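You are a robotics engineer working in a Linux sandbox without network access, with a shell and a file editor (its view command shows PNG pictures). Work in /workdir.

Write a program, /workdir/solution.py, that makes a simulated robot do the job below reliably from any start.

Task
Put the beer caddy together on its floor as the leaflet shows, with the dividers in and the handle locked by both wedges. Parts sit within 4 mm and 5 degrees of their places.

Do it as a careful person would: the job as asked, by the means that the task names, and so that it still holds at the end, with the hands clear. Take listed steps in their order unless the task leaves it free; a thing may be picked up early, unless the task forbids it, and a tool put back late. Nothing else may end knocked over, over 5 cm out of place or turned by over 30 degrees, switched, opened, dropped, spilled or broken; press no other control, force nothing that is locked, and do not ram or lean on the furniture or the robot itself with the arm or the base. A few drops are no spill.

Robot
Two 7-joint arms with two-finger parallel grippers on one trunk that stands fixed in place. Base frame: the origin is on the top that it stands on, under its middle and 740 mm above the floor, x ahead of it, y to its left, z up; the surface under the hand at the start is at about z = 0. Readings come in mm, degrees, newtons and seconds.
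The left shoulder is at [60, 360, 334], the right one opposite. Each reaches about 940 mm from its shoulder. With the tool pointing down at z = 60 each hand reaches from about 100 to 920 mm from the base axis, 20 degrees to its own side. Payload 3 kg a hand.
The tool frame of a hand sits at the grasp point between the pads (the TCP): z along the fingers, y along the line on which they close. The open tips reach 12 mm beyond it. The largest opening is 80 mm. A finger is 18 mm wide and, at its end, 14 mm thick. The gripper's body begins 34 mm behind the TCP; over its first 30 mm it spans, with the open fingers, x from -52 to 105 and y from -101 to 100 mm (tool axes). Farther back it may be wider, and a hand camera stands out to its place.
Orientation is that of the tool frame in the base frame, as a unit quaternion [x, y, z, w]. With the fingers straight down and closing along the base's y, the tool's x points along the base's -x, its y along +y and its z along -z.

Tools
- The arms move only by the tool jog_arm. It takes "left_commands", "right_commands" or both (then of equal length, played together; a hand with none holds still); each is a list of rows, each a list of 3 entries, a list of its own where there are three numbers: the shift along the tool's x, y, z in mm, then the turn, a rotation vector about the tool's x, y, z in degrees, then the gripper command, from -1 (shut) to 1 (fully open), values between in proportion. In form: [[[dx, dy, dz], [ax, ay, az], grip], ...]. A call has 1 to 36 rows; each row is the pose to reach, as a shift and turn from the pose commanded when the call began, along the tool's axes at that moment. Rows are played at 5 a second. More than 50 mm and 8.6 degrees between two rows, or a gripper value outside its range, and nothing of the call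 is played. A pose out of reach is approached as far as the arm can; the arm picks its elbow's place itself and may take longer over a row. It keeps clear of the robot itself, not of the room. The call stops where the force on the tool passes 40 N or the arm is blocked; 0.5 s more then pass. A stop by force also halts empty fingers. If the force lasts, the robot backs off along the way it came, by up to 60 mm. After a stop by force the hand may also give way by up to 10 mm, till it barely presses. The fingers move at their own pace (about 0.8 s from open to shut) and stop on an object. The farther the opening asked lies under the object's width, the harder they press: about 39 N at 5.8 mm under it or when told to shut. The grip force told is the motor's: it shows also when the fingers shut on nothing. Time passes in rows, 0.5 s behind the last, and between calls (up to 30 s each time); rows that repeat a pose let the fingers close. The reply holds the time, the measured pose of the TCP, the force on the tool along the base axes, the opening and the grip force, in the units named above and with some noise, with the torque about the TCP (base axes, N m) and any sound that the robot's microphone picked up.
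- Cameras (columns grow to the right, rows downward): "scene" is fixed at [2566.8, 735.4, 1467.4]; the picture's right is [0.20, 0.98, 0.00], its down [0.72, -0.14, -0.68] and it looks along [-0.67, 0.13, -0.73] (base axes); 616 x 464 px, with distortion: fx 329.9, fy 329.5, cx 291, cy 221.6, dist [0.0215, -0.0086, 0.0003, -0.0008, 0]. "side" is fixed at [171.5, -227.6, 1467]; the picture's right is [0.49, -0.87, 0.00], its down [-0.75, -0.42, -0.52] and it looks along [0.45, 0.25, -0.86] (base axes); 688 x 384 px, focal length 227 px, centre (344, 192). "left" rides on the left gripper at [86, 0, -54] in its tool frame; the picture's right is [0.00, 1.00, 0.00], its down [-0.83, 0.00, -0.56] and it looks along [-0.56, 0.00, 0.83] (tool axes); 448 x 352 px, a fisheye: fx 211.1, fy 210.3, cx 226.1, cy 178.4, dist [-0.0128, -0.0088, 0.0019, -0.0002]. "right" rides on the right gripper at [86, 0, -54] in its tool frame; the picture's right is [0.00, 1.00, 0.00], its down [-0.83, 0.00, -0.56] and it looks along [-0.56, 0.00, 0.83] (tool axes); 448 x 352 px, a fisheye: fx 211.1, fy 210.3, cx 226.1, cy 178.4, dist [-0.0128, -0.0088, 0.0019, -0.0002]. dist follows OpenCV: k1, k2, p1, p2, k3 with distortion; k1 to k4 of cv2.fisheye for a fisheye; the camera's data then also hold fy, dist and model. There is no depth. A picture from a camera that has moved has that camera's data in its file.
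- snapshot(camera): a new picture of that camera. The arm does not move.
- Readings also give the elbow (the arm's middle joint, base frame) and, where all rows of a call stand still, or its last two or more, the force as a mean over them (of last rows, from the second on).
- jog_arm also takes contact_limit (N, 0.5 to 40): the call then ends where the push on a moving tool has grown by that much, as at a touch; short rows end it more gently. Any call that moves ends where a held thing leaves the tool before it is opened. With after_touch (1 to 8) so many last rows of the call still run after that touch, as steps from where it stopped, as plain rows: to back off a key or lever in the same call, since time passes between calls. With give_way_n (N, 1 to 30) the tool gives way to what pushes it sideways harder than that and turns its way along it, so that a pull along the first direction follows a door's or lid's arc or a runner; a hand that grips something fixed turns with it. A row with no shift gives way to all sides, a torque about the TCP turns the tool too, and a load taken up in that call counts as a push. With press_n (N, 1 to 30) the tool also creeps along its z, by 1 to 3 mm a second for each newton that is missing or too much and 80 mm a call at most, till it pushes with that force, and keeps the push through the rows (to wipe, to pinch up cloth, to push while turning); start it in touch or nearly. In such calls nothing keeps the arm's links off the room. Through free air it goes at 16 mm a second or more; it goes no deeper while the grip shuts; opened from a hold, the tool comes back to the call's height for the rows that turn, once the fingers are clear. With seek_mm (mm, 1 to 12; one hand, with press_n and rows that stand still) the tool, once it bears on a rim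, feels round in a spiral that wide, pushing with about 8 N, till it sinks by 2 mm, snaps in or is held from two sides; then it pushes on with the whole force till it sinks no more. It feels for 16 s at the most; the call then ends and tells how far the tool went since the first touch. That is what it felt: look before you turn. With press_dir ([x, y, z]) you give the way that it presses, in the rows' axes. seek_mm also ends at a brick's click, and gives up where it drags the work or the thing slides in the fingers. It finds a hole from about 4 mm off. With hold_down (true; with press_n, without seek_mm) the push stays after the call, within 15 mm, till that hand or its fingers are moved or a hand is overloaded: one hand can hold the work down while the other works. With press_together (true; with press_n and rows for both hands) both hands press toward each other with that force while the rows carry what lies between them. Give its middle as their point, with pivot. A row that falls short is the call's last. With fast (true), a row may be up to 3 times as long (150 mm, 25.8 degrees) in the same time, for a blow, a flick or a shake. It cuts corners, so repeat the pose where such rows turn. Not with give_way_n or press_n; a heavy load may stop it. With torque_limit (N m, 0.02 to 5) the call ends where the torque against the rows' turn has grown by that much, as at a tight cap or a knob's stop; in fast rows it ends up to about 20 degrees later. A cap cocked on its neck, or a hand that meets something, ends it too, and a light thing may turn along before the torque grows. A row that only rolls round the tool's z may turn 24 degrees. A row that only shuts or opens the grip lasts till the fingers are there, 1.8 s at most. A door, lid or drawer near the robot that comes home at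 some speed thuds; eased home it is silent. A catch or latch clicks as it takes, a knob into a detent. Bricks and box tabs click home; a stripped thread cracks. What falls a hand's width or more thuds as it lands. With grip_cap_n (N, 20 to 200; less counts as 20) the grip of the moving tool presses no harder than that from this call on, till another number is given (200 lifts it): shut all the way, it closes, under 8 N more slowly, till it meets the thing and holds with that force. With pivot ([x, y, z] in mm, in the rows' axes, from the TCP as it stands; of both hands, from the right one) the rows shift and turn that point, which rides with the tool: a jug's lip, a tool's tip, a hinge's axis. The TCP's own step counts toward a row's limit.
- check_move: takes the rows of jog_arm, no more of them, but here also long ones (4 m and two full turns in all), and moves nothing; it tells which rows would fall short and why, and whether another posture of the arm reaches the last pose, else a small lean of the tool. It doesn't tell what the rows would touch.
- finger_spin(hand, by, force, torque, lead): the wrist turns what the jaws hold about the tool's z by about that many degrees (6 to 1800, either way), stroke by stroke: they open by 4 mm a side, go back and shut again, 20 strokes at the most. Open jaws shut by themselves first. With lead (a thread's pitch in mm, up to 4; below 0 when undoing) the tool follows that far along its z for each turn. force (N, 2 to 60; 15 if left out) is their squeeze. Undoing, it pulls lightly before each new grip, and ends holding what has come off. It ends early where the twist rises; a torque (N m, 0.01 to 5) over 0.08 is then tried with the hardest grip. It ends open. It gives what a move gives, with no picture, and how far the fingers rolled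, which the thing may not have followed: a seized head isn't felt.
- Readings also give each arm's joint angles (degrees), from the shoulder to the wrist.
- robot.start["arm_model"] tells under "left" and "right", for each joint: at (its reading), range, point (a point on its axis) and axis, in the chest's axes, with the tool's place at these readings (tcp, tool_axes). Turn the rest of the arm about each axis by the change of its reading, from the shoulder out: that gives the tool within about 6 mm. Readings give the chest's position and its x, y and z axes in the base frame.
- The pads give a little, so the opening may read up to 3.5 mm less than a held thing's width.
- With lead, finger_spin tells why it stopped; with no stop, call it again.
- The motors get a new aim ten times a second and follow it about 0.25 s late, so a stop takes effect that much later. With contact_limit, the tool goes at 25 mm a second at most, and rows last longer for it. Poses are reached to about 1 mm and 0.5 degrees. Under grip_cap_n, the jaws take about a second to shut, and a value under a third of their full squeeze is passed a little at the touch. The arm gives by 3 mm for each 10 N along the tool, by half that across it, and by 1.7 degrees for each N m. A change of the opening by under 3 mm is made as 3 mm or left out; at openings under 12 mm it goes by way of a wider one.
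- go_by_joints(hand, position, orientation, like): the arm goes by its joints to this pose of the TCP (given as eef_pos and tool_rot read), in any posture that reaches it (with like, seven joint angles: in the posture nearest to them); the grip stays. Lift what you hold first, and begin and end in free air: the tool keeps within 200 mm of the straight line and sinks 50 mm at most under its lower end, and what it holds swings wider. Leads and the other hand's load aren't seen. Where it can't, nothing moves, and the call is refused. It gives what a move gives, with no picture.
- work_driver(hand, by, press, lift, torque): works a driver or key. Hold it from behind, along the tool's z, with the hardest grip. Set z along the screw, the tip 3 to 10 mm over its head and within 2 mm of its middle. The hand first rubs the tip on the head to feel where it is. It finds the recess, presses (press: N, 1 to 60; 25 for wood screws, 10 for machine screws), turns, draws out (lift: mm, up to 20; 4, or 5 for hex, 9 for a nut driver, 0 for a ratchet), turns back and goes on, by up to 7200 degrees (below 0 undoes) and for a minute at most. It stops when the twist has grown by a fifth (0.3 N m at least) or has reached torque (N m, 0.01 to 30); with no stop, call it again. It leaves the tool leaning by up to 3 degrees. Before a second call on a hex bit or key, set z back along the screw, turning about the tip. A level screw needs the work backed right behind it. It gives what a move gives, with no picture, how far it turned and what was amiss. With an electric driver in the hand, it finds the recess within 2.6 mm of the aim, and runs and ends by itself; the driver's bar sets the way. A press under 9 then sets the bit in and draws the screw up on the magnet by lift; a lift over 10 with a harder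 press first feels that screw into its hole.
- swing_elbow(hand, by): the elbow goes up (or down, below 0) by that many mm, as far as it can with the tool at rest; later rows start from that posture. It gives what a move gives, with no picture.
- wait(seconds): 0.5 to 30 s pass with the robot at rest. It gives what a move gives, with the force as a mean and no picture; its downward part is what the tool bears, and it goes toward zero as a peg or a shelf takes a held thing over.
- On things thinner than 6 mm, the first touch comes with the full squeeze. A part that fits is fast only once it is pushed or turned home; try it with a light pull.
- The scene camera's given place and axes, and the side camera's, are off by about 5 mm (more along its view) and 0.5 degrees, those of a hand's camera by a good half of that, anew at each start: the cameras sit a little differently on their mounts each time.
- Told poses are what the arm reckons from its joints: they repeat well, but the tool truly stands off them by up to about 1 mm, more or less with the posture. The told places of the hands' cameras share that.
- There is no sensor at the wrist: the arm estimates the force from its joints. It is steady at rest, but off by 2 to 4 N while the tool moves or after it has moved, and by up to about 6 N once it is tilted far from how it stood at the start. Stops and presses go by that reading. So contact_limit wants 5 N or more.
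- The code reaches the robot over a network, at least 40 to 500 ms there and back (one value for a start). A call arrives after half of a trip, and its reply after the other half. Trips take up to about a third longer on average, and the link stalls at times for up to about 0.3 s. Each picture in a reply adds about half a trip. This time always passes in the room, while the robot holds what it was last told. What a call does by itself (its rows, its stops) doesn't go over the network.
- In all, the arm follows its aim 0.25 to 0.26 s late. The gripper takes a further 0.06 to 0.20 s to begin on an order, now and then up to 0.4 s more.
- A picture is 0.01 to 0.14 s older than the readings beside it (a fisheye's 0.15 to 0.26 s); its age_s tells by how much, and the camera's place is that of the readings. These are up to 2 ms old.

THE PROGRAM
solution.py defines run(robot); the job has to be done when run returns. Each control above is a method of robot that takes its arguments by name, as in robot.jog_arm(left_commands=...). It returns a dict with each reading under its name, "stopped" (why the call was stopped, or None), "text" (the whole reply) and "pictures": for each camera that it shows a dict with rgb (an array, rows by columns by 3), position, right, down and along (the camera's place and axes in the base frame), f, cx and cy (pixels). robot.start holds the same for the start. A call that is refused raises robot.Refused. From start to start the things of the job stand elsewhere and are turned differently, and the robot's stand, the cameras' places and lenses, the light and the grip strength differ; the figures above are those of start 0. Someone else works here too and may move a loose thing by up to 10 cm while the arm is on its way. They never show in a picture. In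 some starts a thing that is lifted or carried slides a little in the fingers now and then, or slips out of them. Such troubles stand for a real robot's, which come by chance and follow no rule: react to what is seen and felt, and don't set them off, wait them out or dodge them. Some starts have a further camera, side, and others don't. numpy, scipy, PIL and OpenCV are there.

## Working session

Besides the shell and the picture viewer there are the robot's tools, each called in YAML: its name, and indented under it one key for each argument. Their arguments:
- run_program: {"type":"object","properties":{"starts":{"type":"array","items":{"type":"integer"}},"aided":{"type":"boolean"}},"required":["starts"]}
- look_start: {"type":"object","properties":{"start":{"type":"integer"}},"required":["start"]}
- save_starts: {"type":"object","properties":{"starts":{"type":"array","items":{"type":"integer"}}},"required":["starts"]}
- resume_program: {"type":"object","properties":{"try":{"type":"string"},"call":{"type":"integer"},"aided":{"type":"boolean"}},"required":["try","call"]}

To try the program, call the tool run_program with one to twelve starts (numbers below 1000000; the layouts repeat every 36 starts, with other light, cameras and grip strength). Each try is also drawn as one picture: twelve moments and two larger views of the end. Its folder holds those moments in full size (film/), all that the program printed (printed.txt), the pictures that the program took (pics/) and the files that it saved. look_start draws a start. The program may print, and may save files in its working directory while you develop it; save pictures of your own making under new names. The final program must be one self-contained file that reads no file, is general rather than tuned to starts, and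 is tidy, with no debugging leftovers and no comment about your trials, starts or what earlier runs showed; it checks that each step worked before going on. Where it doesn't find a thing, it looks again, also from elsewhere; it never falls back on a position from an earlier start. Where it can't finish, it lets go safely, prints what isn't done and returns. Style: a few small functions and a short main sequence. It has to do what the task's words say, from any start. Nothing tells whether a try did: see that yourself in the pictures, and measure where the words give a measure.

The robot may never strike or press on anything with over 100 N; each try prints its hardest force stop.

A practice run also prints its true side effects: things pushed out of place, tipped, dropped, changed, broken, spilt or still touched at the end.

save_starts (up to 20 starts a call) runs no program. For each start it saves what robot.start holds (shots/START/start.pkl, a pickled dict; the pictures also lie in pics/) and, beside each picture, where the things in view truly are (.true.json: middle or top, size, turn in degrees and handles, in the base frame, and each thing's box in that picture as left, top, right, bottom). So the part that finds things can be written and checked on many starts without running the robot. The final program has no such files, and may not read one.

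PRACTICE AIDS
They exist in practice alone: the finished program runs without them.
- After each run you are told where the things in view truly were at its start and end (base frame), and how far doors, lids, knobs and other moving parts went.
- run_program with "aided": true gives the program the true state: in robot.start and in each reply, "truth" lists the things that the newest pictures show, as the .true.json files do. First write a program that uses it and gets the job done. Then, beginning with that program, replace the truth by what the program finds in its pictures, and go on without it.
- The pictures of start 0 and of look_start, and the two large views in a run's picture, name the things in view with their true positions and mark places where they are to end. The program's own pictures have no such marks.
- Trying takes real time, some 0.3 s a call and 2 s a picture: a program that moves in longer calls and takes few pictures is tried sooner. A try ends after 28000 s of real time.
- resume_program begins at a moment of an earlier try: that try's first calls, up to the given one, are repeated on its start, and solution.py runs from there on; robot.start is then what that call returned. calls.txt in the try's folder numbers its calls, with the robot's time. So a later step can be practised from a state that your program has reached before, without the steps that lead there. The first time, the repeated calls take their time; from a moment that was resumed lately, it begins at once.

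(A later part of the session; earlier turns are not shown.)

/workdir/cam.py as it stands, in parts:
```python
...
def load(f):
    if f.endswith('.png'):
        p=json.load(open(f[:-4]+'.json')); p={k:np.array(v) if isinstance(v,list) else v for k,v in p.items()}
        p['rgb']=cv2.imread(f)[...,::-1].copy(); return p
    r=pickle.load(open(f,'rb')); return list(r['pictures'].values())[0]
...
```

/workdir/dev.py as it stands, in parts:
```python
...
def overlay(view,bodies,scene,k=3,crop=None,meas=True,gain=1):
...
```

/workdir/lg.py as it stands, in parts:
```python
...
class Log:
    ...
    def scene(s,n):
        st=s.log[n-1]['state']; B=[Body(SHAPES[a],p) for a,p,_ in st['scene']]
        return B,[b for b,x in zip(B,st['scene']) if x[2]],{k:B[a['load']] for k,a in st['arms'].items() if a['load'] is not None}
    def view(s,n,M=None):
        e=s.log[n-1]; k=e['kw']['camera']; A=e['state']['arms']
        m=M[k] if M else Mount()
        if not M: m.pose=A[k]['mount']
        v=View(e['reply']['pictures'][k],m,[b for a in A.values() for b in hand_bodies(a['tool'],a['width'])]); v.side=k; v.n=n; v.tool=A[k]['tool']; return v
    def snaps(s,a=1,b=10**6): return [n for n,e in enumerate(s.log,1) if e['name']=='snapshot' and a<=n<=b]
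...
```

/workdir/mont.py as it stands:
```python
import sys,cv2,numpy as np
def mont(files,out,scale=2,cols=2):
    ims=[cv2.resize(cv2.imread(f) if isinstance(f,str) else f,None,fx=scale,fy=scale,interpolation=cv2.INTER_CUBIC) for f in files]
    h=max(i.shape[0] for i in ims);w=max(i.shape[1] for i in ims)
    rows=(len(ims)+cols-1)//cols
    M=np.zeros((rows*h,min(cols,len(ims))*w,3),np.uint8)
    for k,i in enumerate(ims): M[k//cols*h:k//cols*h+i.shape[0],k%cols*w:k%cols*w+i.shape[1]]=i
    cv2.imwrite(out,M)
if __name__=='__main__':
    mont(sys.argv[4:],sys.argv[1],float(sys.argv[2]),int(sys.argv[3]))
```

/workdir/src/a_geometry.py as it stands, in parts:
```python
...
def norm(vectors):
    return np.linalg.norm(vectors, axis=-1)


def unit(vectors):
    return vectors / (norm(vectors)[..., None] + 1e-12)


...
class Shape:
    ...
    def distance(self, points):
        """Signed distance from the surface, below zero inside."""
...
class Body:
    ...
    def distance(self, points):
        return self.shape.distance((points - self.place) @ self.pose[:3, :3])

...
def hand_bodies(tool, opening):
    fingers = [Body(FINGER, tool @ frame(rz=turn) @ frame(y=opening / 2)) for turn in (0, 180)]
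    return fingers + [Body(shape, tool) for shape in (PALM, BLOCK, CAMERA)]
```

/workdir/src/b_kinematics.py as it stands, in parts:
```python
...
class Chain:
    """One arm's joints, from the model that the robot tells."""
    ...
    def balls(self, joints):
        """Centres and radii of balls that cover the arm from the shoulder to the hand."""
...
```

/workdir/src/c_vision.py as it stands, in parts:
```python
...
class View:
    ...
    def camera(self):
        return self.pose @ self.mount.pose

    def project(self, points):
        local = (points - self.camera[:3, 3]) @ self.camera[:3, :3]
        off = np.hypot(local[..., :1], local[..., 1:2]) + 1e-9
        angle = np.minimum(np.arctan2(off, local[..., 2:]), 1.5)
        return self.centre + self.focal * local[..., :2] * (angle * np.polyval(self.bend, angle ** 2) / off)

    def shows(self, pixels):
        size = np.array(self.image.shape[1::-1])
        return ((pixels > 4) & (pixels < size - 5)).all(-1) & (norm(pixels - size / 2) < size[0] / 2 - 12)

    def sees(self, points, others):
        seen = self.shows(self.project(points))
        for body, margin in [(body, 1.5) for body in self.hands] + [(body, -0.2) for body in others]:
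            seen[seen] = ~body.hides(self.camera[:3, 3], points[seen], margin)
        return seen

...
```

run_program:
  starts: [0,1,2,3]

```text
start 0: the program ran to its end; ended at 376 s after 173 calls; force stops 0; side effects: cd slat10 is still touched; picture: runs/014_start0/film.png
truly, at the start (base frame, mm): end panel middle [850.0, -300.0, 145.0], turned 90.0 degrees; side slat middle [819.0, -131.0, 20.0], turned -90.0 degrees; side slat middle [782.0, -110.0, 23.0], turned -90.0 degrees; side slat middle [744.0, -110.0, 23.0], turned -90.0 degrees; short divider middle [875.0, -130.0, 49.0], turned -90.0 degrees; walnut wedge middle [730.0, -285.0, 36.0], turned 0.0 degrees; end panel middle [270.0, -300.0, 145.0], turned 90.0 degrees; side slat middle [376.0, -110.0, 23.0], turned -90.0 degrees; side slat middle [338.0, -110.0, 23.0], turned -90.0 degrees; side slat middle [300.0, -110.0, 23.0], turned -90.0 degrees; short divider middle [921.0, -130.0, 49.0], turned -90.0 degrees; walnut wedge middle [390.0, -285.0, 36.0], turned -180.0 degrees; long divider middle [225.0, -120.0, 52.0], turned -90.0 degrees; handle bar middle [582.0, -15.0, 9.0], turned 171.0 degrees; caddy leaflet middle [571.0, -422.0, 133.0], turned 179.0 degrees; caddy floor middle [560.0, -165.0, 9.0], turned 180.0 degrees
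truly, at the end (base frame, mm): end panel middle [668.0, -165.0, 143.0], turned -180.0 degrees; side slat middle [819.0, -131.0, 20.0], turned -90.0 degrees; side slat middle [782.0, -110.0, 23.0], turned -90.0 degrees; side slat middle [744.0, -110.0, 23.0], turned -90.0 degrees; short divider middle [875.0, -130.0, 49.0], turned -90.0 degrees; walnut wedge middle [730.0, -285.0, 36.0], turned 0.0 degrees; end panel middle [452.0, -165.0, 143.0], turned 0.0 degrees; side slat middle [482.0, -99.0, 474.0], turned -46.0 degrees; side slat middle [560.0, -237.0, 37.0], turned 180.0 degrees; side slat middle [300.0, -110.0, 23.0], turned -90.0 degrees; short divider middle [921.0, -130.0, 49.0], turned -90.0 degrees; walnut wedge middle [390.0, -285.0, 36.0], turned -180.0 degrees; long divider middle [225.0, -120.0, 52.0], turned -90.0 degrees; handle bar middle [582.0, -15.0, 9.0], turned 171.0 degrees; caddy floor middle [560.0, -165.0, 9.0], turned -180.0 degrees; caddy leaflet middle [571.0, -422.0, 133.0], turned 179.0 degrees
0.0 0.0] pose [  0.4  -0.2 126.8   0.1   0.3   0.2]
in hand 0.75 [-0.3 -0.2  0.6 -0.2  0.0 -0.0] lean [-0.0, -0.3]
stop 110 nudge [0.0 0.0 0.0] free True [-0.4 -0.1 -0.6] out 110.2 sway [0.0 0.0] pose [ -0.3  -0.4 110.2  -0.2  -0.0  -0.0]
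in hand 0.81 [ 0.0  0.3  0.4 -0.7 -0.5 -0.2] lean [-0.2, -0.4]
stop 0 nudge [0.0 0.0 0.0] free True [-0.1  0.6  1.5] out 1.5 sway [0.0 0.0] pose [ 0.0 -0.1  0.9 -1.0 -0.3 -0.2]
placed [ 0.6  0.4 -0.5  0.1 -0.1 -0.1] 0.75 [-0.6  0.8]
== step 3 slat call 159 clock 329.7 cpu 66
pick right [ 374.6 -107.7   23.0] support 0.9 moved [ 2.0  1.4  0.1 -0.3 -0.0  0.0]
width 8.5 force [0.3 0.0 0.1]
REFUSED go_by_joints it found no way there; nothing moved
REFUSED go_by_joints it found no way there; nothing moved
TROUBLE the right arm was stopped on its way
Traceback (most recent call last):
  File "solution.py", line 1235, in run
    job.mount(step)
    ~~~~~~~~~^^^^^^
  File "solution.py", line 1189, in mount
    return self.carry(hold.arm, step)
           ~~~~~~~~~~^^^^^^^^^^^^^^^^
  File "solution.py", line 1167, in carry
    arm = self.hand_over(arm, step)
  File "solution.py", line 1078, in hand_over
    giver.travel(postures[0])
    ~~~~~~~~~~~~^^^^^^^^^^^^^
  File "solution.py", line 752, in travel
    self.swing(joints)
    ~~~~~~~~~~^^^^^^^^
  File "solution.py", line 679, in swing
    raise Trouble(f"the {self.side} arm was stopped on its way")
<run_path>.Trouble: the right arm was stopped on its way

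cpu 86 cores 2 
----------------------------------------------------------------------------------------------------------------------------------------------------------------------------------------------------------------------------------------------------------------------------------------------------------------------------------------------------------------------------------------------------------------------------------------------------------------------------------------------------------------------------------------------------------------------------------------------------------------------------------------------------------------------------------------------------------------------------------------------------------------------------------------------------------------------------------------------------------------------------------------------------------------------------------------------------------------------------------------------------------------------------------------------------------------

start 1: the program ran to its end; ended at 712 s after 437 calls; force stops 0; side effects: none; picture: runs/014_start1/film.png
truly, at the start (base frame, mm): end panel middle [850.0, -300.0, 145.0], turned 90.0 degrees; side slat middle [820.0, -110.0, 23.0], turned -90.0 degrees; side slat middle [782.0, -110.0, 23.0], turned -90.0 degrees; side slat middle [744.0, -110.0, 23.0], turned -90.0 degrees; short divider middle [875.0, -130.0, 49.0], turned -90.0 degrees; walnut wedge middle [730.0, -285.0, 36.0], turned 0.0 degrees; end panel middle [270.0, -300.0, 145.0], turned 90.0 degrees; side slat middle [376.0, -110.0, 23.0], turned -90.0 degrees; side slat middle [338.0, -110.0, 23.0], turned -90.0 degrees; side slat middle [261.0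, -166.0, 19.0], turned -93.0 degrees; short divider middle [921.0, -130.0, 49.0], turned -90.0 degrees; walnut wedge middle [389.0, -285.0, 36.0], turned 180.0 degrees; long divider middle [225.0, -120.0, 52.0], turned -90.0 degrees; handle bar middle [555.0, -21.0, 9.0], turned 174.0 degrees; caddy floor middle [560.0, -165.0, 9.0], turned 180.0 degrees; caddy leaflet middle [578.0, -431.0, 133.0], turned 177.0 degrees
truly, at the end (base frame, mm): end panel middle [668.0, -165.0, 143.0], turned -180.0 degrees; side slat middle [560.0, -94.0, 113.0], turned -180.0 degrees; side slat middle [560.0, -237.0, 113.0], turned 0.0 degrees; side slat middle [560.0, -93.0, 75.0], turned -180.0 degrees; short divider middle [875.0, -130.0, 49.0], turned -90.0 degrees; walnut wedge middle [730.0, -285.0, 36.0], turned 0.0 degrees; end panel middle [452.0, -165.0, 143.0], turned 0.0 degrees; side slat middle [560.0, -236.0, 75.0], turned 0.0 degrees; side slat middle [560.0, -94.0, 37.0], turned -180.0 degrees; side slat middle [560.0, -236.0, 37.0], turned 0.0 degrees; short divider middle [921.0, -130.0, 49.0], turned -90.0 degrees; walnut wedge middle [389.0, -285.0, 36.0], turned 180.0 degrees; long divider middle [225.0, -120.0, 52.0], turned -90.0 degrees; handle bar middle [555.0, -21.0, 9.0], turned 174.0 degrees; caddy floor middle [560.0, -165.0, 9.0], turned -180.0 degrees; caddy leaflet middle [578.0, -431.0, 133.0], turned 177.0 degrees
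 -0.6]
stop 34 nudge [0.0 0.0 0.0] free True [ 0.1 -0.6  1.1] out 34.9 sway [0.0 0.0] pose [-0.0 -0.3 34.0 -0.6 -0.4 -0.0]
[0.44, 0.33, 0.31] in hand 0.66 [-0.7  0.2 -0.3  0.3  0.1  0.1] lean [-0.2, -0.6]
stop 0 nudge [0.0 0.0 0.0] free True [ 0.5 -0.5  2.3] out -0.4 sway [0.0 0.0] pose [-0.5  0.1 -0.5  0.4 -0.0  0.1]
placed [-0.8  0.2 -0.2 -0.1  0.2  0.2] 0.73 [-0.8  1.4]
== step 7 slat call 384 clock 632.0 cpu 141
pick right [ 820.2 -110.9   24.1] support 0.87 moved [-1.5 -1.2  0.2  0.0 -0.0  0.2]
width 8.7 force [-1.2  0.9  0.1]
in hand 0.75 [-0.6 -0.3 -2.9  0.1 -0.4  0.1] lean [0.1, -0.0]
width 8.7 force [ 3.0  0.9 -1.6]
in hand 0.85 [ 2.4  0.3 -1.6 -0.5 -0.4 -0.1] lean [0.0, -0.2]
in hand 0.83 [ 0.2  0.4 -0.3  1.0  0.0 -0.0] lean [0.0, -0.2]
stop 88 nudge [0.0 0.0 0.0] free True [-0.3  0.2 -1.2] out 87.6 sway [0.0 0.0] pose [-0.0 -0.1 87.2  0.9  0.2 -0.2]
in hand 0.88 [-0.1 -0.3  0.2 -0.1 -0.1  0.0] lean [0.0, -0.4]
stop 51 nudge [0.0 0.0 0.0] free True [-1.1  0.9 -0.7] out 50.6 sway [0.0 0.0] pose [-0.1 -0.4 50.3  0.1 -0.2 -0.1]
in hand 0.82 [-0.3 -0.0 -0.5 -0.0  0.1  0.1] lean [0.1, -0.4]
stop 34 nudge [0.0 0.0 0.0] free True [-0.9 -0.4 -0.6] out 32.9 sway [0.0 0.0] pose [ 0.1 -0.2 32.7  0.0 -0.1 -0.0]
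in hand 0.8 [ 0.4  0.1 -0.1 -0.1 -0.1 -0.1] lean [0.1, -0.4]
stop 0 nudge [0.0 0.0 0.0] free True [-1.1  1.3  0.2] out 0.1 sway [0.0 0.0] pose [ 0.2  0.0  0.0 -0.1  0.0 -0.2]
placed [-0.0 -0.3 -0.1 -0.3 -0.1 -0.1] 0.86 [0.0 0.8]
cpu 152 cores 2 
----------------------------------------------------------------------------------------------------------------------------------------------------------------------------------------------------------------------------------------------------------------------------------------------------------------------------------------------------------------------------------------------------------------------------------------------------------------------------------------------------------------------------------------------------------------------------------------------------------------------------------------------------------------------------------------------------------------------------------------------------------------------------------------------------------------------------------------------------------------------------------------------------------------------------------------------------------------------------------------------------------------------------------------------------------------

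start 2: the program ran to its end; ended at 585 s after 248 calls; force stops 0; side effects: cd long is still touched; picture: runs/014_start2/film.png
truly, at the start (base frame, mm): end panel middle [850.0, -300.0, 145.0], turned 90.0 degrees; side slat middle [820.0, -110.0, 23.0], turned -90.0 degrees; side slat middle [782.0, -110.0, 23.0], turned -90.0 degrees; side slat middle [744.0, -110.0, 23.0], turned -90.0 degrees; short divider middle [875.0, -130.0, 49.0], turned -90.0 degrees; walnut wedge middle [730.0, -285.0, 36.0], turned 0.0 degrees; end panel middle [270.0, -300.0, 145.0], turned 90.0 degrees; side slat middle [376.0, -110.0, 23.0], turned -90.0 degrees; side slat middle [338.0, -110.0, 23.0], turned -90.0 degrees; side slat middle [300.0, -110.0, 23.0], turned -90.0 degrees; short divider middle [921.0, -130.0, 49.0], turned -90.0 degrees; walnut wedge middle [389.0, -285.0, 36.0], turned 180.0 degrees; long divider middle [225.0, -120.0, 52.0], turned -90.0 degrees; handle bar middle [557.0, -29.0, 9.0], turned -176.0 degrees; caddy leaflet middle [578.0, -424.0, 133.0], turned -179.0 degrees; caddy floor middle [560.0, -165.0, 9.0], turned 180.0 degrees
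truly, at the end (base frame, mm): end panel middle [668.0, -165.0, 143.0], turned -180.0 degrees; side slat middle [820.0, -110.0, 23.0], turned -90.0 degrees; side slat middle [782.0, -110.0, 23.0], turned -90.0 degrees; side slat middle [744.0, -110.0, 23.0], turned -90.0 degrees; short divider middle [875.0, -130.0, 49.0], turned -90.0 degrees; walnut wedge middle [730.0, -285.0, 36.0], turned 0.0 degrees; end panel middle [452.0, -165.0, 143.0], turned 0.0 degrees; side slat middle [376.0, -110.0, 23.0], turned -90.0 degrees; side slat middle [338.0, -110.0, 23.0], turned -90.0 degrees; side slat middle [300.0, -110.0, 23.0], turned -90.0 degrees; short divider middle [921.0, -130.0, 49.0], turned -90.0 degrees; walnut wedge middle [389.0, -285.0, 36.0], turned 180.0 degrees; long divider middle [560.0, -166.0, 348.0], turned 0.0 degrees; handle bar middle [557.0, -29.0, 9.0], turned -176.0 degrees; caddy leaflet middle [578.0, -424.0, 133.0], turned -179.0 degrees; caddy floor middle [560.0, -165.0, 9.0], turned -180.0 degrees
rm leant on something, up to 46 N stopped in row 11 (left hand): the arm was blocked (forearm on something outside); the commanded pose is now the measured one
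  #235 the left forearm leant on something, up to 5 N
in hand 0.73 [ 0.3  0.1  0.4  0.1 -0.0  0.0] lean [1.5, -0.3]
stop 10 nudge [1.0 0.0 1.0] free False [ 0.6 -0.9 -0.9] out 32.6 sway [0.1 0.0] pose [ 5.4 -3.3 31.6 -0.7 -0.5  0.3]
  #238 the left forearm leant on something, up to 5 N
  #242 the left forearm leant on something, up to 45 N stopped in row 11 (left hand): the arm was blocked (forearm on something outside); the commanded pose is now the measured one
  #243 the left forearm leant on something, up to 5 N
in hand 0.77 [-0.1 -0.0 -0.2 -0.2 -0.1  0.1] lean [-0.0, -0.3]
stop 10 nudge [-1.0  0.0 -1.0] free False [ 0.7 -1.5 -0.4] out 33.9 sway [0.0 0.0] pose [ 3.5 -5.4 32.2 -1.2 -1.0 -0.0]
  #246 the left forearm leant on something, up to 5 N
TROUBLE the long divider does not go in
Traceback (most recent call last):
  File "solution.py", line 1235, in run
    job.mount(step)
    ~~~~~~~~~^^^^^^
  File "solution.py", line 1189, in mount
    return self.carry(hold.arm, step)
           ~~~~~~~~~~^^^^^^^^^^^^^^^^
  File "solution.py", line 1166, in carry
    return self.insert(puts[0], step)
           ~~~~~~~~~~~^^^^^^^^^^^^^^^
  File "solution.py", line 1128, in insert
    raise Trouble(f"the {step.name} does not go in")
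<run_path>.Trouble: the long divider does not go in

cpu 78 cores 2 
----------------------------------------------------------------------------------------------------------------------------------------------------------------------------------------------------------------------------------------------------------------------------------------------------------------------------------------------------------------------------------------------------------------------------------------------------------------------------------------------------------------------------------------------------------------------------------------------------------------------------------------------------------------------------------------------------------------------------------------------------------------------------------------------------------------------------------------------------------------------------------------------------------------------------------------------------------------------------------------------------------------------------------------------------------------

start 3: the program ran to its end; ended at 328 s after 205 calls; force stops 0; side effects: none; picture: runs/014_start3/film.png
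truly, at the start (base frame, mm): end panel middle [850.0, -300.0, 145.0], turned 90.0 degrees; side slat middle [820.0, -110.0, 23.0], turned -90.0 degrees; side slat middle [782.0, -110.0, 23.0], turned -90.0 degrees; side slat middle [744.0, -110.0, 23.0], turned -90.0 degrees; short divider middle [875.0, -130.0, 49.0], turned -90.0 degrees; walnut wedge middle [730.0, -285.0, 36.0], turned 0.0 degrees; end panel middle [270.0, -300.0, 145.0], turned 90.0 degrees; side slat middle [376.0, -110.0, 23.0], turned -90.0 degrees; side slat middle [338.0, -110.0, 23.0], turned -90.0 degrees; side slat middle [265.0, -93.0, 19.0], turned -89.0 degrees; short divider middle [921.0, -130.0, 49.0], turned -90.0 degrees; walnut wedge middle [389.0, -285.0, 36.0], turned 180.0 degrees; long divider middle [225.0, -120.0, 52.0], turned -90.0 degrees; handle bar middle [583.0, 8.0, 9.0], turned -177.0 degrees; caddy leaflet middle [572.0, -437.0, 133.0], turned 180.0 degrees; caddy floor middle [560.0, -165.0, 9.0], turned 180.0 degrees
truly, at the end (base frame, mm): end panel middle [668.0, -165.0, 143.0], turned 180.0 degrees; side slat middle [820.0, -110.0, 23.0], turned -90.0 degrees; side slat middle [782.0, -110.0, 23.0], turned -90.0 degrees; side slat middle [744.0, -110.0, 23.0], turned -90.0 degrees; short divider middle [875.0, -130.0, 49.0], turned -90.0 degrees; walnut wedge middle [730.0, -285.0, 36.0], turned 0.0 degrees; end panel middle [452.0, -165.0, 143.0], turned 0.0 degrees; side slat middle [376.0, -110.0, 23.0], turned -90.0 degrees; side slat middle [338.0, -110.0, 23.0], turned -90.0 degrees; side slat middle [265.0, -93.0, 19.0], turned -89.0 degrees; short divider middle [921.0, -130.0, 49.0], turned -90.0 degrees; walnut wedge middle [389.0,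 -285.0, 36.0], turned 180.0 degrees; long divider middle [225.0, -120.0, 52.0], turned -90.0 degrees; handle bar middle [583.0, 8.0, 9.0], turned -177.0 degrees
9.6] 0.89
again [ 920.5 -130.8   49.9] 0.79
again [ 390.2 -285.5   34.8] 0.68
again [ 731.8 -286.1   36.2] 0.61
pick left [ 227.2 -121.9   50.1] support 0.28 moved [-2.0  0.2  0.1  0.1  0.0 -1.4]
TROUBLE the part is no longer where it was seen
again [ 572.8 -417.6  136.9] 0.99
again [582.4   7.5   8.5] 0.98
again [ 376.2 -109.9   22.6] 0.96
again [ 781.1 -109.7   24.4] 0.89
again [ 818.8 -109.7   24.8] 0.89
again [ 338.4 -110.1   23.2] 0.93
again [265.5 -93.3  18.8] 0.91
again [ 743.3 -110.0   24.1] 0.8
again [ 227.7 -120.1   50.0] 0.73
again [ 874.0 -130.2   49.9] 0.83
again [ 920.5 -130.4   49.7] 0.85
again [ 390.7 -284.8   34.8] 0.75
again [ 730.9 -285.4   35.7] 0.6
pick left [ 227.2 -122.1   50.1] support 0.34 moved [-1.9  0.4  0.1  0.1  0.0 -1.5]
TROUBLE the part is no longer where it was seen
again [ 572.7 -417.8  136.8] 0.99
again [582.4   7.6   8.1] 0.98
again [ 376.0 -109.9   22.0] 0.95
again [ 781.3 -110.3   23.8] 0.89
again [ 818.9 -109.4   24.5] 0.9
again [ 338.1 -110.0   22.5] 0.94
again [265.1 -93.4  18.3] 0.9
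again [ 743.4 -109.7   24.1] 0.81
again [ 227.0 -120.3   49.4] 0.73
again [ 874.3 -130.1   49.4] 0.85
again [ 920.7 -130.3   49.6] 0.79
again [ 390.0 -285.1   35.0] 0.69
again [ 730.9 -285.5   35.4] 0.59
Traceback (most recent call last):
  File "solution.py", line 1235, in run
    job.mount(step)
    ~~~~~~~~~^^^^^^
  File "solution.py", line 1195, in mount
    raise Trouble("gave up")
<run_path>.Trouble: gave up

cpu 62 cores 2 
----------------------------------------------------------------------------------------------------------------------------------------------------------------------------------------------------------------------------------------------------------------------------------------------------------------------------------------------------------------------------------------------------------------------------------------------------------------------------------------------------------------------------------------------------------------------------------------------------------------------------------------------------------------------------------------------------------------------------------------------------------------------------------------------------------------------------------------------------------------------------------------------------------------------------------------------------------------------------------------------------------------------------------------------------------------
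```

```bash
cd /workdir; cut -c1-220 runs/014_start2/printed.txt | sed -n '1,70p'
```

```text
[0.77, 0.77, 0.73] [0.98, 0.98, 0.98] [0.84, 0.84, 0.84] [0.83, 0.83, 0.83] [0.98, 0.98, 0.98] [0.83, 0.83, 0.82] [0.85, 0.84, 0.84] [0.94, 0.94, 0.94] [0.89, 0.89, 0.89] [0.93, 0.93, 0.93] [0.9, 0.9, 0.9] [0.74, 0.72, 0
FOUND [('FLOOR', 560.1, -165.2, 9.0), ('LEAFLET', 578.5, -404.0, 137.3), ('PANEL', 850.3, -300.3, 145.6), ('PANEL', 270.3, -300.0, 145.4), ('HANDLE', 556.6, -29.6, 8.7), ('SLAT', 743.8, -110.4, 23.4), ('SLAT', 781.4, -11
== step 0 end panel call 46 clock 88.5 cpu 47
pick right [ 846.8 -299.7  145.5] support 0.84 moved [-3.5  0.7 -0.1  0.1  0.1  0.1]
width 11.8 force [-0.8  0.0  0.4]
in hand 0.85 [ 3.6  0.2  0.5 -0.1  0.4 -0.3] lean []
in hand 0.81 [-0.7 -0.0 -0.6  0.0  0.1 -0.0] lean []
stop 20 nudge [0.0 0.0 0.0] free True [-0.6 -1.1 -2.1] out 18.9 sway [] pose [-0.4  0.2 18.8  0.1 -0.0 -0.2]
in hand 0.83 [ 0.3  0.3  0.7  0.0 -0.1  0.1] lean []
stop 9 nudge [0.0 0.0 0.0] free True [-0.9  0.2 -2.0] out 9.1 sway [] pose [-0.0  0.1  8.9  0.2 -0.1 -0.2]
in hand 0.79 [ 0.1 -0.1  0.0  0.1 -0.1 -0.1] lean []
stop 0 nudge [0.0 0.0 0.0] free True [0.1 0.4 0.8] out 1.5 sway [] pose [ 0.2  0.0  1.2  0.1 -0.2 -0.1]
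placed [ 0.8  0.4  0.7 -0.3  0.6 -0.2] 0.82 []
== step 1 end panel call 80 clock 157.4 cpu 48
pick left [ 269.7 -299.5  145.5] support 0.92 moved [-0.6  0.5  0.1 -0.2 -0.0  0.2]
width 11.8 force [ 1.7 -0.9  0.1]
  #88 stopped in row 7 (left hand): the held thing left the tool; the commanded pose is now the measured one
TROUBLE the part slipped out of the fingers
again [ 577.6 -404.5  136.7] 0.99
again [ 269.4 -300.7  144.6] 0.8
again [556.6 -29.4   7.8] 0.98
again [ 743.5 -110.4   23.7] 0.84
again [ 781.2 -110.1   24.1] 0.89
again [ 376.1 -110.0   22.6] 0.93
again [ 819.2 -110.3   24.0] 0.9
again [ 338.2 -109.9   22.6] 0.91
again [ 300.2 -110.1   22.8] 0.91
again [ 224.9 -119.5   52.4] 0.77
again [ 875.8 -131.1   47.2] 0.78
again [ 921.5 -131.3   48.2] 0.8
again [ 729.9 -285.2   35.8] 0.61
again [ 389.7 -285.0   35.0] 0.81
pick left [ 269.8 -299.7  144.8] support 0.92 moved [ 0.4  1.0  0.2 -0.4 -0.1  0.7]
width 11.8 force [-0.9 -1.7  1.9]
in hand 0.82 [-0.2 -0.6 -0.3 -0.3  0.4 -0.2] lean [-0.1]
in hand 0.79 [ 0.1  0.2  0.8 -0.0  0.1  0.0] lean [-0.1]
stop 20 nudge [0.0 0.0 0.0] free True [ 0.6 -0.5 -1.5] out 20.3 sway [0.0] pose [ 0.4 -0.1 20.1 -0.1 -0.1 -0.2]
in hand 0.78 [-0.2  0.0 -0.8 -0.1  0.2  0.0] lean [-0.1]
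stop 9 nudge [0.0 0.0 0.0] free True [-0.5 -2.4 -1.1] out 8.2 sway [0.0] pose [-0.1 -0.4  8.1 -0.1  0.1 -0.1]
in hand 0.83 [-0.3 -0.0 -0.4  0.0  0.1  0.1] lean [-0.3]
stop 0 nudge [0.0 0.0 0.0] free True [ 0.2 -0.5 -0.6] out 0.0 sway [0.0] pose [-0.3 -0.6 -0.3 -0.1  0.2 -0.1]
placed [-0.5 -0.4 -0.6 -0.0  0.1 -0.1] 0.8 [-1.2]
== step 8 long divider call 152 clock 279.2 cpu 65
pick left [ 226.2 -119.4   52.7] support 0.8 moved [ 0.1 -1.3  0.3 -0.6  0.1 -0.0]
width 4.7 force [ 0.1 -0.5  1.0]
in hand 0.71 [ 0.3  0.6 -0.3 -0.4 -0.0 -0.0] lean [-0.0, -0.1]
  #170 the left forearm leant on something, up to 43 N stopped in row 11 (left hand): the arm was blocked (forearm on something outside); the commanded pose is now the measured one
  #171 the left forearm leant on something, up to 5 N
in hand 0.75 [ 0.9 -1.0  0.1 -0.6 -0.0  0.0] lean [1.8, -0.5]
stop 10 nudge [0.0 0.0 0.0] free False [-0.1  0.4  0.0] out 32.9 sway [0.1 0.0] pose [ 5.4 -4.7 31.7 -1.5 -0.6  0.2]
  #174 the left forearm leant on something, up to 5 N
  #178 the left forearm leant on something, up to 45 N stopped in row 11 (left hand): the arm was blocked (forearm on something outside); the commanded pose is now the measured one
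  #179 the left forearm leant on something, up to 6 N
in hand 0.72 [-0.2  0.5  0.1  0.2  0.0  0.1] lean [0.1, -0.4]
stop 10 nudge [0.0 0.0 0.0] free False [-0.6 -0.9 -0.3] out 33.5 sway [0.0 0.0] pose [ 4.0 -3.5 32.1 -0.5 -0.8  0.5]
  #182 the left forearm leant on something, up to 5 N
  #186 the left forearm leant on something, up to 45 N stopped in row 11 (left hand): the arm was blocked (forearm on something outside); the commanded pose is now the measured one
  #187 the left forearm leant on something, up to 6 N
in hand 0.74 [ 0.2  0.0 -0.3  0.0 -0.0  0.1] lean [0.8, -0.4]
stop 10 nudge [0.0 0.5 0.0] free False [-1.6  0.2 -0.9] out 33.3 sway [0.0 0.0] pose [ 4.9 -3.4 32.0 -0.8 -0.7  0.3]
  #190 the left forearm leant on something, up to 5 N
  #194 the left forearm leant on something, up to 44 N stopped in row 11 (left hand): the arm was blocked (forearm on something outside); the commanded pose is now the measured one
  #195 the left forearm leant on something, up to 5 N
in hand 0.75 [-0.2 -0.1  0.1 -0.2 -0.2 -0.0] lean [0.6, -0.6]
stop 10 nudge [ 0.0 -0.5  0.0] free False [-0.1 -0.2  0.0] out 33.7 sway [0.0 0.0] pose [ 4.7 -4.6 32.1 -0.9 -0.9  0.1]
  #198 the left forearm leant on something, up to 5 N
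  #202 the left forearm leant on something, up to 45 N stopped in row 11 (left hand): the arm was blocked (forearm on something outside); the commanded pose is now the measured one
  #203 the left forearm leant on something, up to 7 N
in hand 0.72 [ 0.4 -0.0  0.0 -0.2  0.1 -0.0] lean [0.6, -0.5]
stop 10 nudge [0.5 0.0 0.5] free False [ 2.0 -0.6 -0.7] out 31.8 sway [0.0 0.0] pose [ 5.2 -4.5 31.1 -1.2 -0.4  0.3]
```

View /workdir/runs/014_start2/film.png

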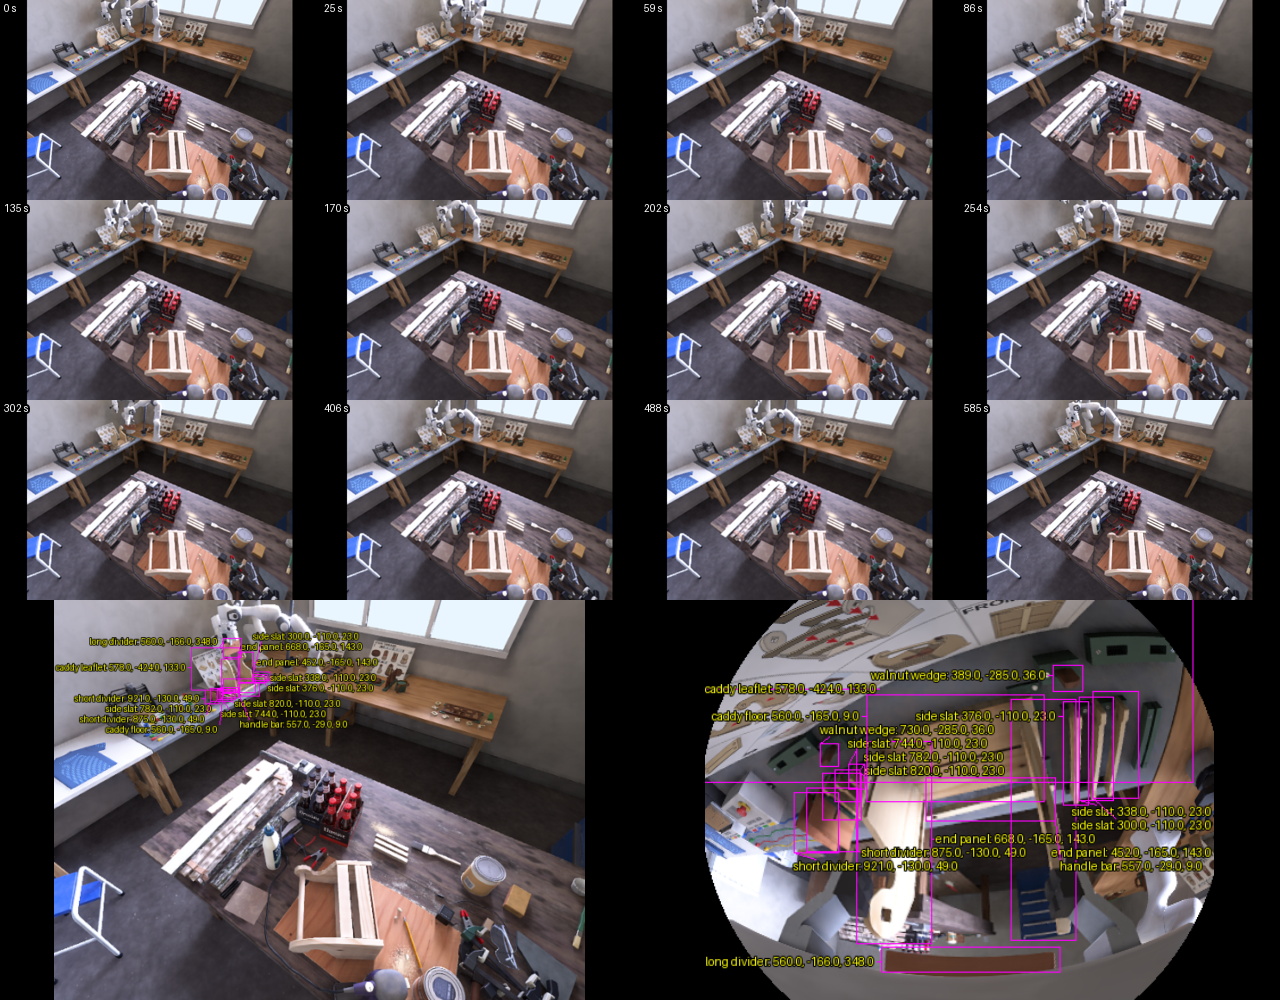

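```bash
cd /workdir; cat t_cl.py lg.py t_v.py; python t_cl.py 014_start2 160 172
```

```text
from lg import *
L=Log(sys.argv[1]); n0=int(sys.argv[1].split('start')[1])%36; st=pickle.load(open(f'shots/{n0}/start.pkl','rb')); C={k:Chain(st,k) for k in('left','right')}
for n in range(int(sys.argv[2]),int(sys.argv[3])+1):
    e=L.log[n-1]; r=e.get('reply'); kw=e['kw']
    if e['name'] in('snapshot','wait') or not r: continue
    k=kw.get('hand') or ('left' if 'left_commands' in kw else 'right'); q=np.array(r[k+'_joint angles']); B,built,loads=L.scene(n)
    c,rad=C[k].balls(q[None]); d=np.array([b.distance(c[0])-rad for b in B if b is not loads.get(k)]); i,j=np.unravel_index(d.argmin(),d.shape)
    print(n,k[0],np.round(r[k+'_eef_pos']),q.round().astype(int),'gap',d.min().round(),'ball',j,c[0,j].round(),'fkerr',(C[k].forward(q[None])[0][0,:3,3]-r[k+'_eef_pos']).round(1),'F',r[k+'_contact_force'],[l[:50] for l in r['text'].split('\n') if 'leant' in l])
from dev import *
SHAPES = dict(FLOOR=FLOOR, LEAFLET=LEAFLET, PANEL=PANEL, SLAT=SLAT, LONG=LONG, SHORT=SHORT, HANDLE=HANDLE, WEDGE=WEDGE)
class Log:
    def __init__(s,run):
        s.dir=glob.glob(f'/workdir/runs/{run}')[0]; d=pickle.load(open(s.dir+'/log.pkl','rb')); s.log=d['log']; s.marks=d['marks']
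    def scene(s,n):
        st=s.log[n-1]['state']; B=[Body(SHAPES[a],p) for a,p,_ in st['scene']]
        return B,[b for b,x in zip(B,st['scene']) if x[2]],{k:B[a['load']] for k,a in st['arms'].items() if a['load'] is not None}
    def view(s,n,M=None):
        e=s.log[n-1]; k=e['kw']['camera']; A=e['state']['arms']
        m=M[k] if M else Mount()
        if not M: m.pose=A[k]['mount']
        v=View(e['reply']['pictures'][k],m,[b for a in A.values() for b in hand_bodies(a['tool'],a['width'])]); v.side=k; v.n=n; v.tool=A[k]['tool']; return v
    def snaps(s,a=1,b=10**6): return [n for n,e in enumerate(s.log,1) if e['name']=='snapshot' and a<=n<=b]
    def show(s,a,b):
        for n in range(a,min(b,len(s.log))+1):
            e=s.log[n-1]; r=e.get('reply',{}); kw=e['kw']
            if e['name']=='snapshot': print(n,'snap',kw['camera']); continue
            k=kw.get('hand') or ('left' if 'left_commands' in kw else 'right')
            if not r: print(n,e); continue
            print(n,'/'.join(e['where'][-3:]),k[0],r['clock'],np.round(r[k+'_eef_pos'],1),'q',np.round(r[k+'_joint angles']).astype(int),'F',np.array(r[k+'_contact_force']),'w',r[k+'_grip_width'],r[k+'_finger_force'],(r['stopped'] or '')[:40])
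if __name__=='__main__':
    Log(sys.argv[1]).show(int(sys.argv[2]),int(sys.argv[3]))
def high(run):
    from tr import truth
    L=Log(run); M={'left':Mount(),'right':Mount()}; V=[L.view(n,M) for n in L.snaps()[:8]]
    return V,M,true_bodies(truth(int(run.split('start')[1])%36))
from lg import *
ims=[]
for spec in sys.argv[2:]:
    run,ns=spec.split(':'); L=Log(run)
    for n in map(int,ns.split(',')):
        for m in L.snaps(1,n)[-2:]:
            v=L.view(m); B,built,loads=L.scene(m); print(run,m,v.side)
            ims.append(overlay(v,list(loads.values())+built,B,k=2)[:640])
mont(ims,'tmp/m.png',float(sys.argv[1]),2)
160 l [ 225. -137.  140.] [ 65  14   6 133  -4  33 -16] gap 164.0 ball 3 [277. -30. 347.] fkerr [ 0.2  0.2 -0.3] F [1.8, 0.7, -0.9] []
161 r [ 350. -340.  470.] [   6  -49   -1  140   -1   89 -145] gap 217.0 ball 13 [  60. -360.  334.] fkerr [-0.3  0.1 -0.1] F [0.3, -0.4, -1.4] []
162 l [416.  -9. 322.] [ 49  -5  -4 127   4  59 -18] gap 192.0 ball 17 [422.  -3. 449.] fkerr [ 0.   0.  -0.6] F [0.2, -0.4, 0.4] []
163 l [ 578. -166.  388.] [48 39 -4 54  2 88 44] gap 200.0 ball 17 [ 578. -165.  516.] fkerr [0.8 0.6 0.5] F [0.6, 1.2, -1.3] []
164 r [ 460. -308.  616.] [   7  -40   -8  125   27   71 -108] gap 272.0 ball 13 [  60. -360.  334.] fkerr [-0.3  0.2  0.2] F [-2.1, -0.5, -1.1] []
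165 r [ 500. -330.  273.] [  3 -16  -4 148  27  45 -90] gap 118.0 ball 3 [ 418. -299.  495.] fkerr [-0.5  0.3 -0.5] F [-1.3, -0.1, -0.2] []
169 l [ 578. -166.  388.] [48 40 -4 52  2 89 44] gap 200.0 ball 17 [ 579. -166.  516.] fkerr [0.5 0.5 0.2] F [0.2, -0.8, -0.9] []
170 l [ 582. -169.  130.] [46 48 -1 77  1 55 45] gap 15.0 ball 22 [ 623. -210.  258.] fkerr [ 0.3 -0.5 -0.1] F [-0.1, 0.4, 0.0] ['the left forearm leant on something, up to 43 N']
```

```bash
cd /workdir; cat dev.py; cat > t_b.py <<'EOF'
from lg import *
L=Log(sys.argv[1]); n0=int(sys.argv[1].split('start')[1])%36; st=pickle.load(open(f'shots/{n0}/start.pkl','rb')); C={k:Chain(st,k) for k in('left','right')}
ims=[]
for n in map(int,sys.argv[2:]):
  for m in L.snaps(1,n)[-2:]:
    v=L.view(m); B,built,loads=L.scene(m); im=np.ascontiguousarray(overlay(v,list(loads.values())+built,B,k=2))
    A=L.log[m-1]['state']['arms']
    for k in A:
        c,r=C[k].balls(A[k]['joints'][None])
        if k=='left': print(np.c_[c[0],r].round())
        for cc,rr in zip(c[0],r):
            d=unit(cc-v.camera[:3,3]); a=unit(np.cross(d,(0.1,0.2,1))); b=np.cross(d,a); t=np.linspace(0,6.3,80)[:,None]
            px=v.project(cc+rr*(a*np.cos(t)+b*np.sin(t)))
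            for p in px[v.shows(px)]: cv2.circle(im,tuple((p*2).astype(int).tolist()),1,(255,0,255) if k=='left' else (0,255,255),-1)
    ims.append(im)
mont(ims,'tmp/m.png',1,2)
EOF
python t_b.py 014_start2 173 | head -26; ls runs/014_start2/film
```

```text
import glob,pickle,time,sys
for f in sorted(glob.glob('/workdir/src/[a-w]_*.py')): exec(compile(open(f).read(),f,'exec'))
from mont import mont
np.set_printoptions(suppress=True,precision=2,linewidth=190)
NAMES={'end panel':PANEL,'side slat':SLAT,'short divider':SHORT,'walnut wedge':WEDGE,'long divider':LONG,'handle bar':HANDLE,'caddy floor':FLOOR,'caddy leaflet':LEAFLET}
SN={v:k.split()[-1] if 'divider' not in k else k.split()[0] for k,v in NAMES.items()}
def true_bodies(truth):
    out=[]
    for t in truth:
        sh=NAMES[t['name']]; yaw=t['yaw']
        if sh is PANEL: yaw-=90
        if sh in(FLOOR,LEAFLET): yaw-=180
        out.append(Body(sh,frame(*t['centre'],rz=yaw)@(frame(y=24,z=4,rx=30.4) if sh is LEAFLET else np.eye(4))))
    return out
def survey(s):
    d=pickle.load(open(f'/workdir/runs/008_start{s}/survey.pkl','rb'))
    M={'left':Mount(),'right':Mount()}
    V=[View(v['pic'],M[v['side']],hand_bodies(v['tool'],80)) for v in d['views']]
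    for v,w in zip(V,d['views']): v.side=w['side']; v.tool=w['tool']
    return V,M,true_bodies(d['truth'])
def overlay(view,bodies,scene,k=3,crop=None,meas=True,gain=1):
    im=cv2.resize((np.sqrt(view.image[...,::-1])*255*gain).clip(0,255).astype(np.uint8),None,fx=k,fy=k,interpolation=cv2.INTER_CUBIC)
    P=lambda p:tuple(np.round(((p+.5)*k-.5)*16).astype(int))
    for b in bodies:
        i=view.edges(b,scene)
        if not len(i): continue
        pts,_,off,sh=view.measure(b,i,1)
        px,ac=view.crossings(pts,turned(b.pose,b.shape.along[i]))
        for p,a,o,s in zip(px,ac,off,sh):
            t=a[::-1]*(1,-1)*1.3
            cv2.line(im,P(p-t),P(p+t),(0,255,0) if abs(o)<.5 and s>.03 else (255,128,0) if s<=.03 else (0,0,255),1,cv2.LINE_AA,4)
    if crop: im=im[crop[1]*k:crop[3]*k,crop[0]*k:crop[2]*k]
    return im
[[ 508. -115.  336.   52.]
 [ 532.  -91.  336.   52.]
 [ 555.  -68.  336.   53.]
 [ 575.  -49.  336.   53.]
 [ 542.  -29.  361.   52.]
 [ 507.  -12.  387.   52.]
 [ 465.    5.  415.   54.]
 [ 418.   16.  443.   56.]
 [ 373.   41.  477.   58.]
 [ 332.   82.  517.   58.]
 [ 295.  119.  553.   58.]
 [ 230.  121.  485.   62.]
 [ 294.  184.  485.   62.]
 [  60.  360.  334.   68.]
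 [ 109.  309.  398.   68.]
 [ 158.  259.  461.   68.]
 [ 207.  209.  525.   68.]
 [ 581. -168.  258.   46.]
 [ 581. -168.  285.   46.]
 [ 580. -168.  315.   46.]
 [ 580. -167.  345.   46.]
 [ 580. -167.  380.   46.]
 [ 623. -210.  258.   26.]
 [ 636. -223.  255.   20.]]
[[ 508. -115.  336.   52.]
 [ 532.  -91.  336.   52.]
00_0s.png
01_25s.png
02_59s.png
03_86s.png
04_135s.png
05_170s.png
06_202s.png
07_254s.png
08_302s.png
09_406s.png
10_488s.png
11_585s.png
```

View /workdir/tmp/m.png

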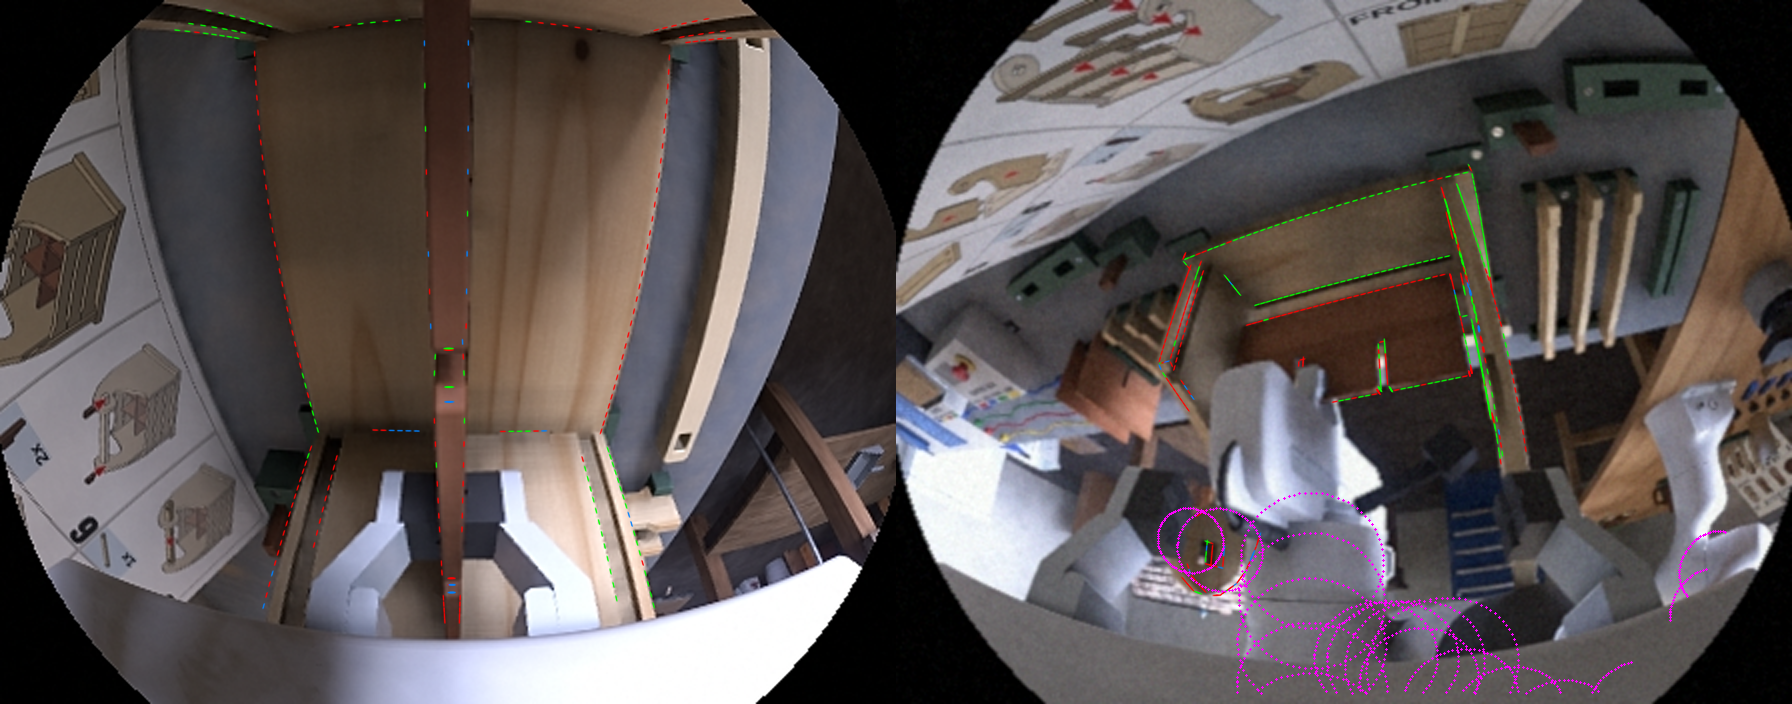

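```bash
cd /workdir; cat > t_b2.py <<'EOF'
from lg import *
res=[]
for run in sys.argv[2:]:
  L=Log(run); n0=int(run.split('start')[1])%36; st=pickle.load(open(f'shots/{n0}/start.pkl','rb')); C={k:Chain(st,k) for k in('left','right')}
  for m in L.snaps():
    e=L.log[m-1]
    if e['kw']['camera']==sys.argv[1]: continue
    v=L.view(m); k=sys.argv[1]; A=e['state']['arms']
    c,r=C[k].balls(A[k]['joints'][None]); pts=c[0][[0,1,2,3,4,5]]
    own=[b for b in hand_bodies(A[v.side]['tool'],A[v.side]['width']) if b.distance(v.pose[:3,3])>8]; v.hands=own
    s=v.sees(pts,[]).sum()
    if s>=4: res.append((norm(pts-v.camera[:3,3]).mean()-50*s,run,m,v,c,r))
res.sort(key=lambda x:x[0]); ims=[]; last=[]
for d,run,m,v,c,r in res:
    if any(norm(v.camera[:3,3]-p)<15 for p in last): continue
    last.append(v.camera[:3,3]); print(run,m,d)
    im=np.ascontiguousarray(overlay(v,[],[],k=2))
    for cc,rr in zip(c[0],r):
        d=unit(cc-v.camera[:3,3]); a=unit(np.cross(d,(0.1,0.2,1))); b=np.cross(d,a); t=np.linspace(0,6.3,40)[:,None]
        px=v.project(cc+rr*(a*np.cos(t)+b*np.sin(t)))
        for p in px[v.shows(px)]: cv2.circle(im,tuple((p*2).astype(int).tolist()),1,(255,0,255),-1)
    ims.append(im)
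    if len(ims)==4: break
mont(ims,'tmp/m.png',0.8,2)
EOF
python t_b2.py left 014_start1 014_start2 014_start3
```

```text
014_start1 286 60.50826384526226
014_start1 209 84.76163241844569
014_start1 398 91.01604021786096
014_start1 345 98.94448745254613
```

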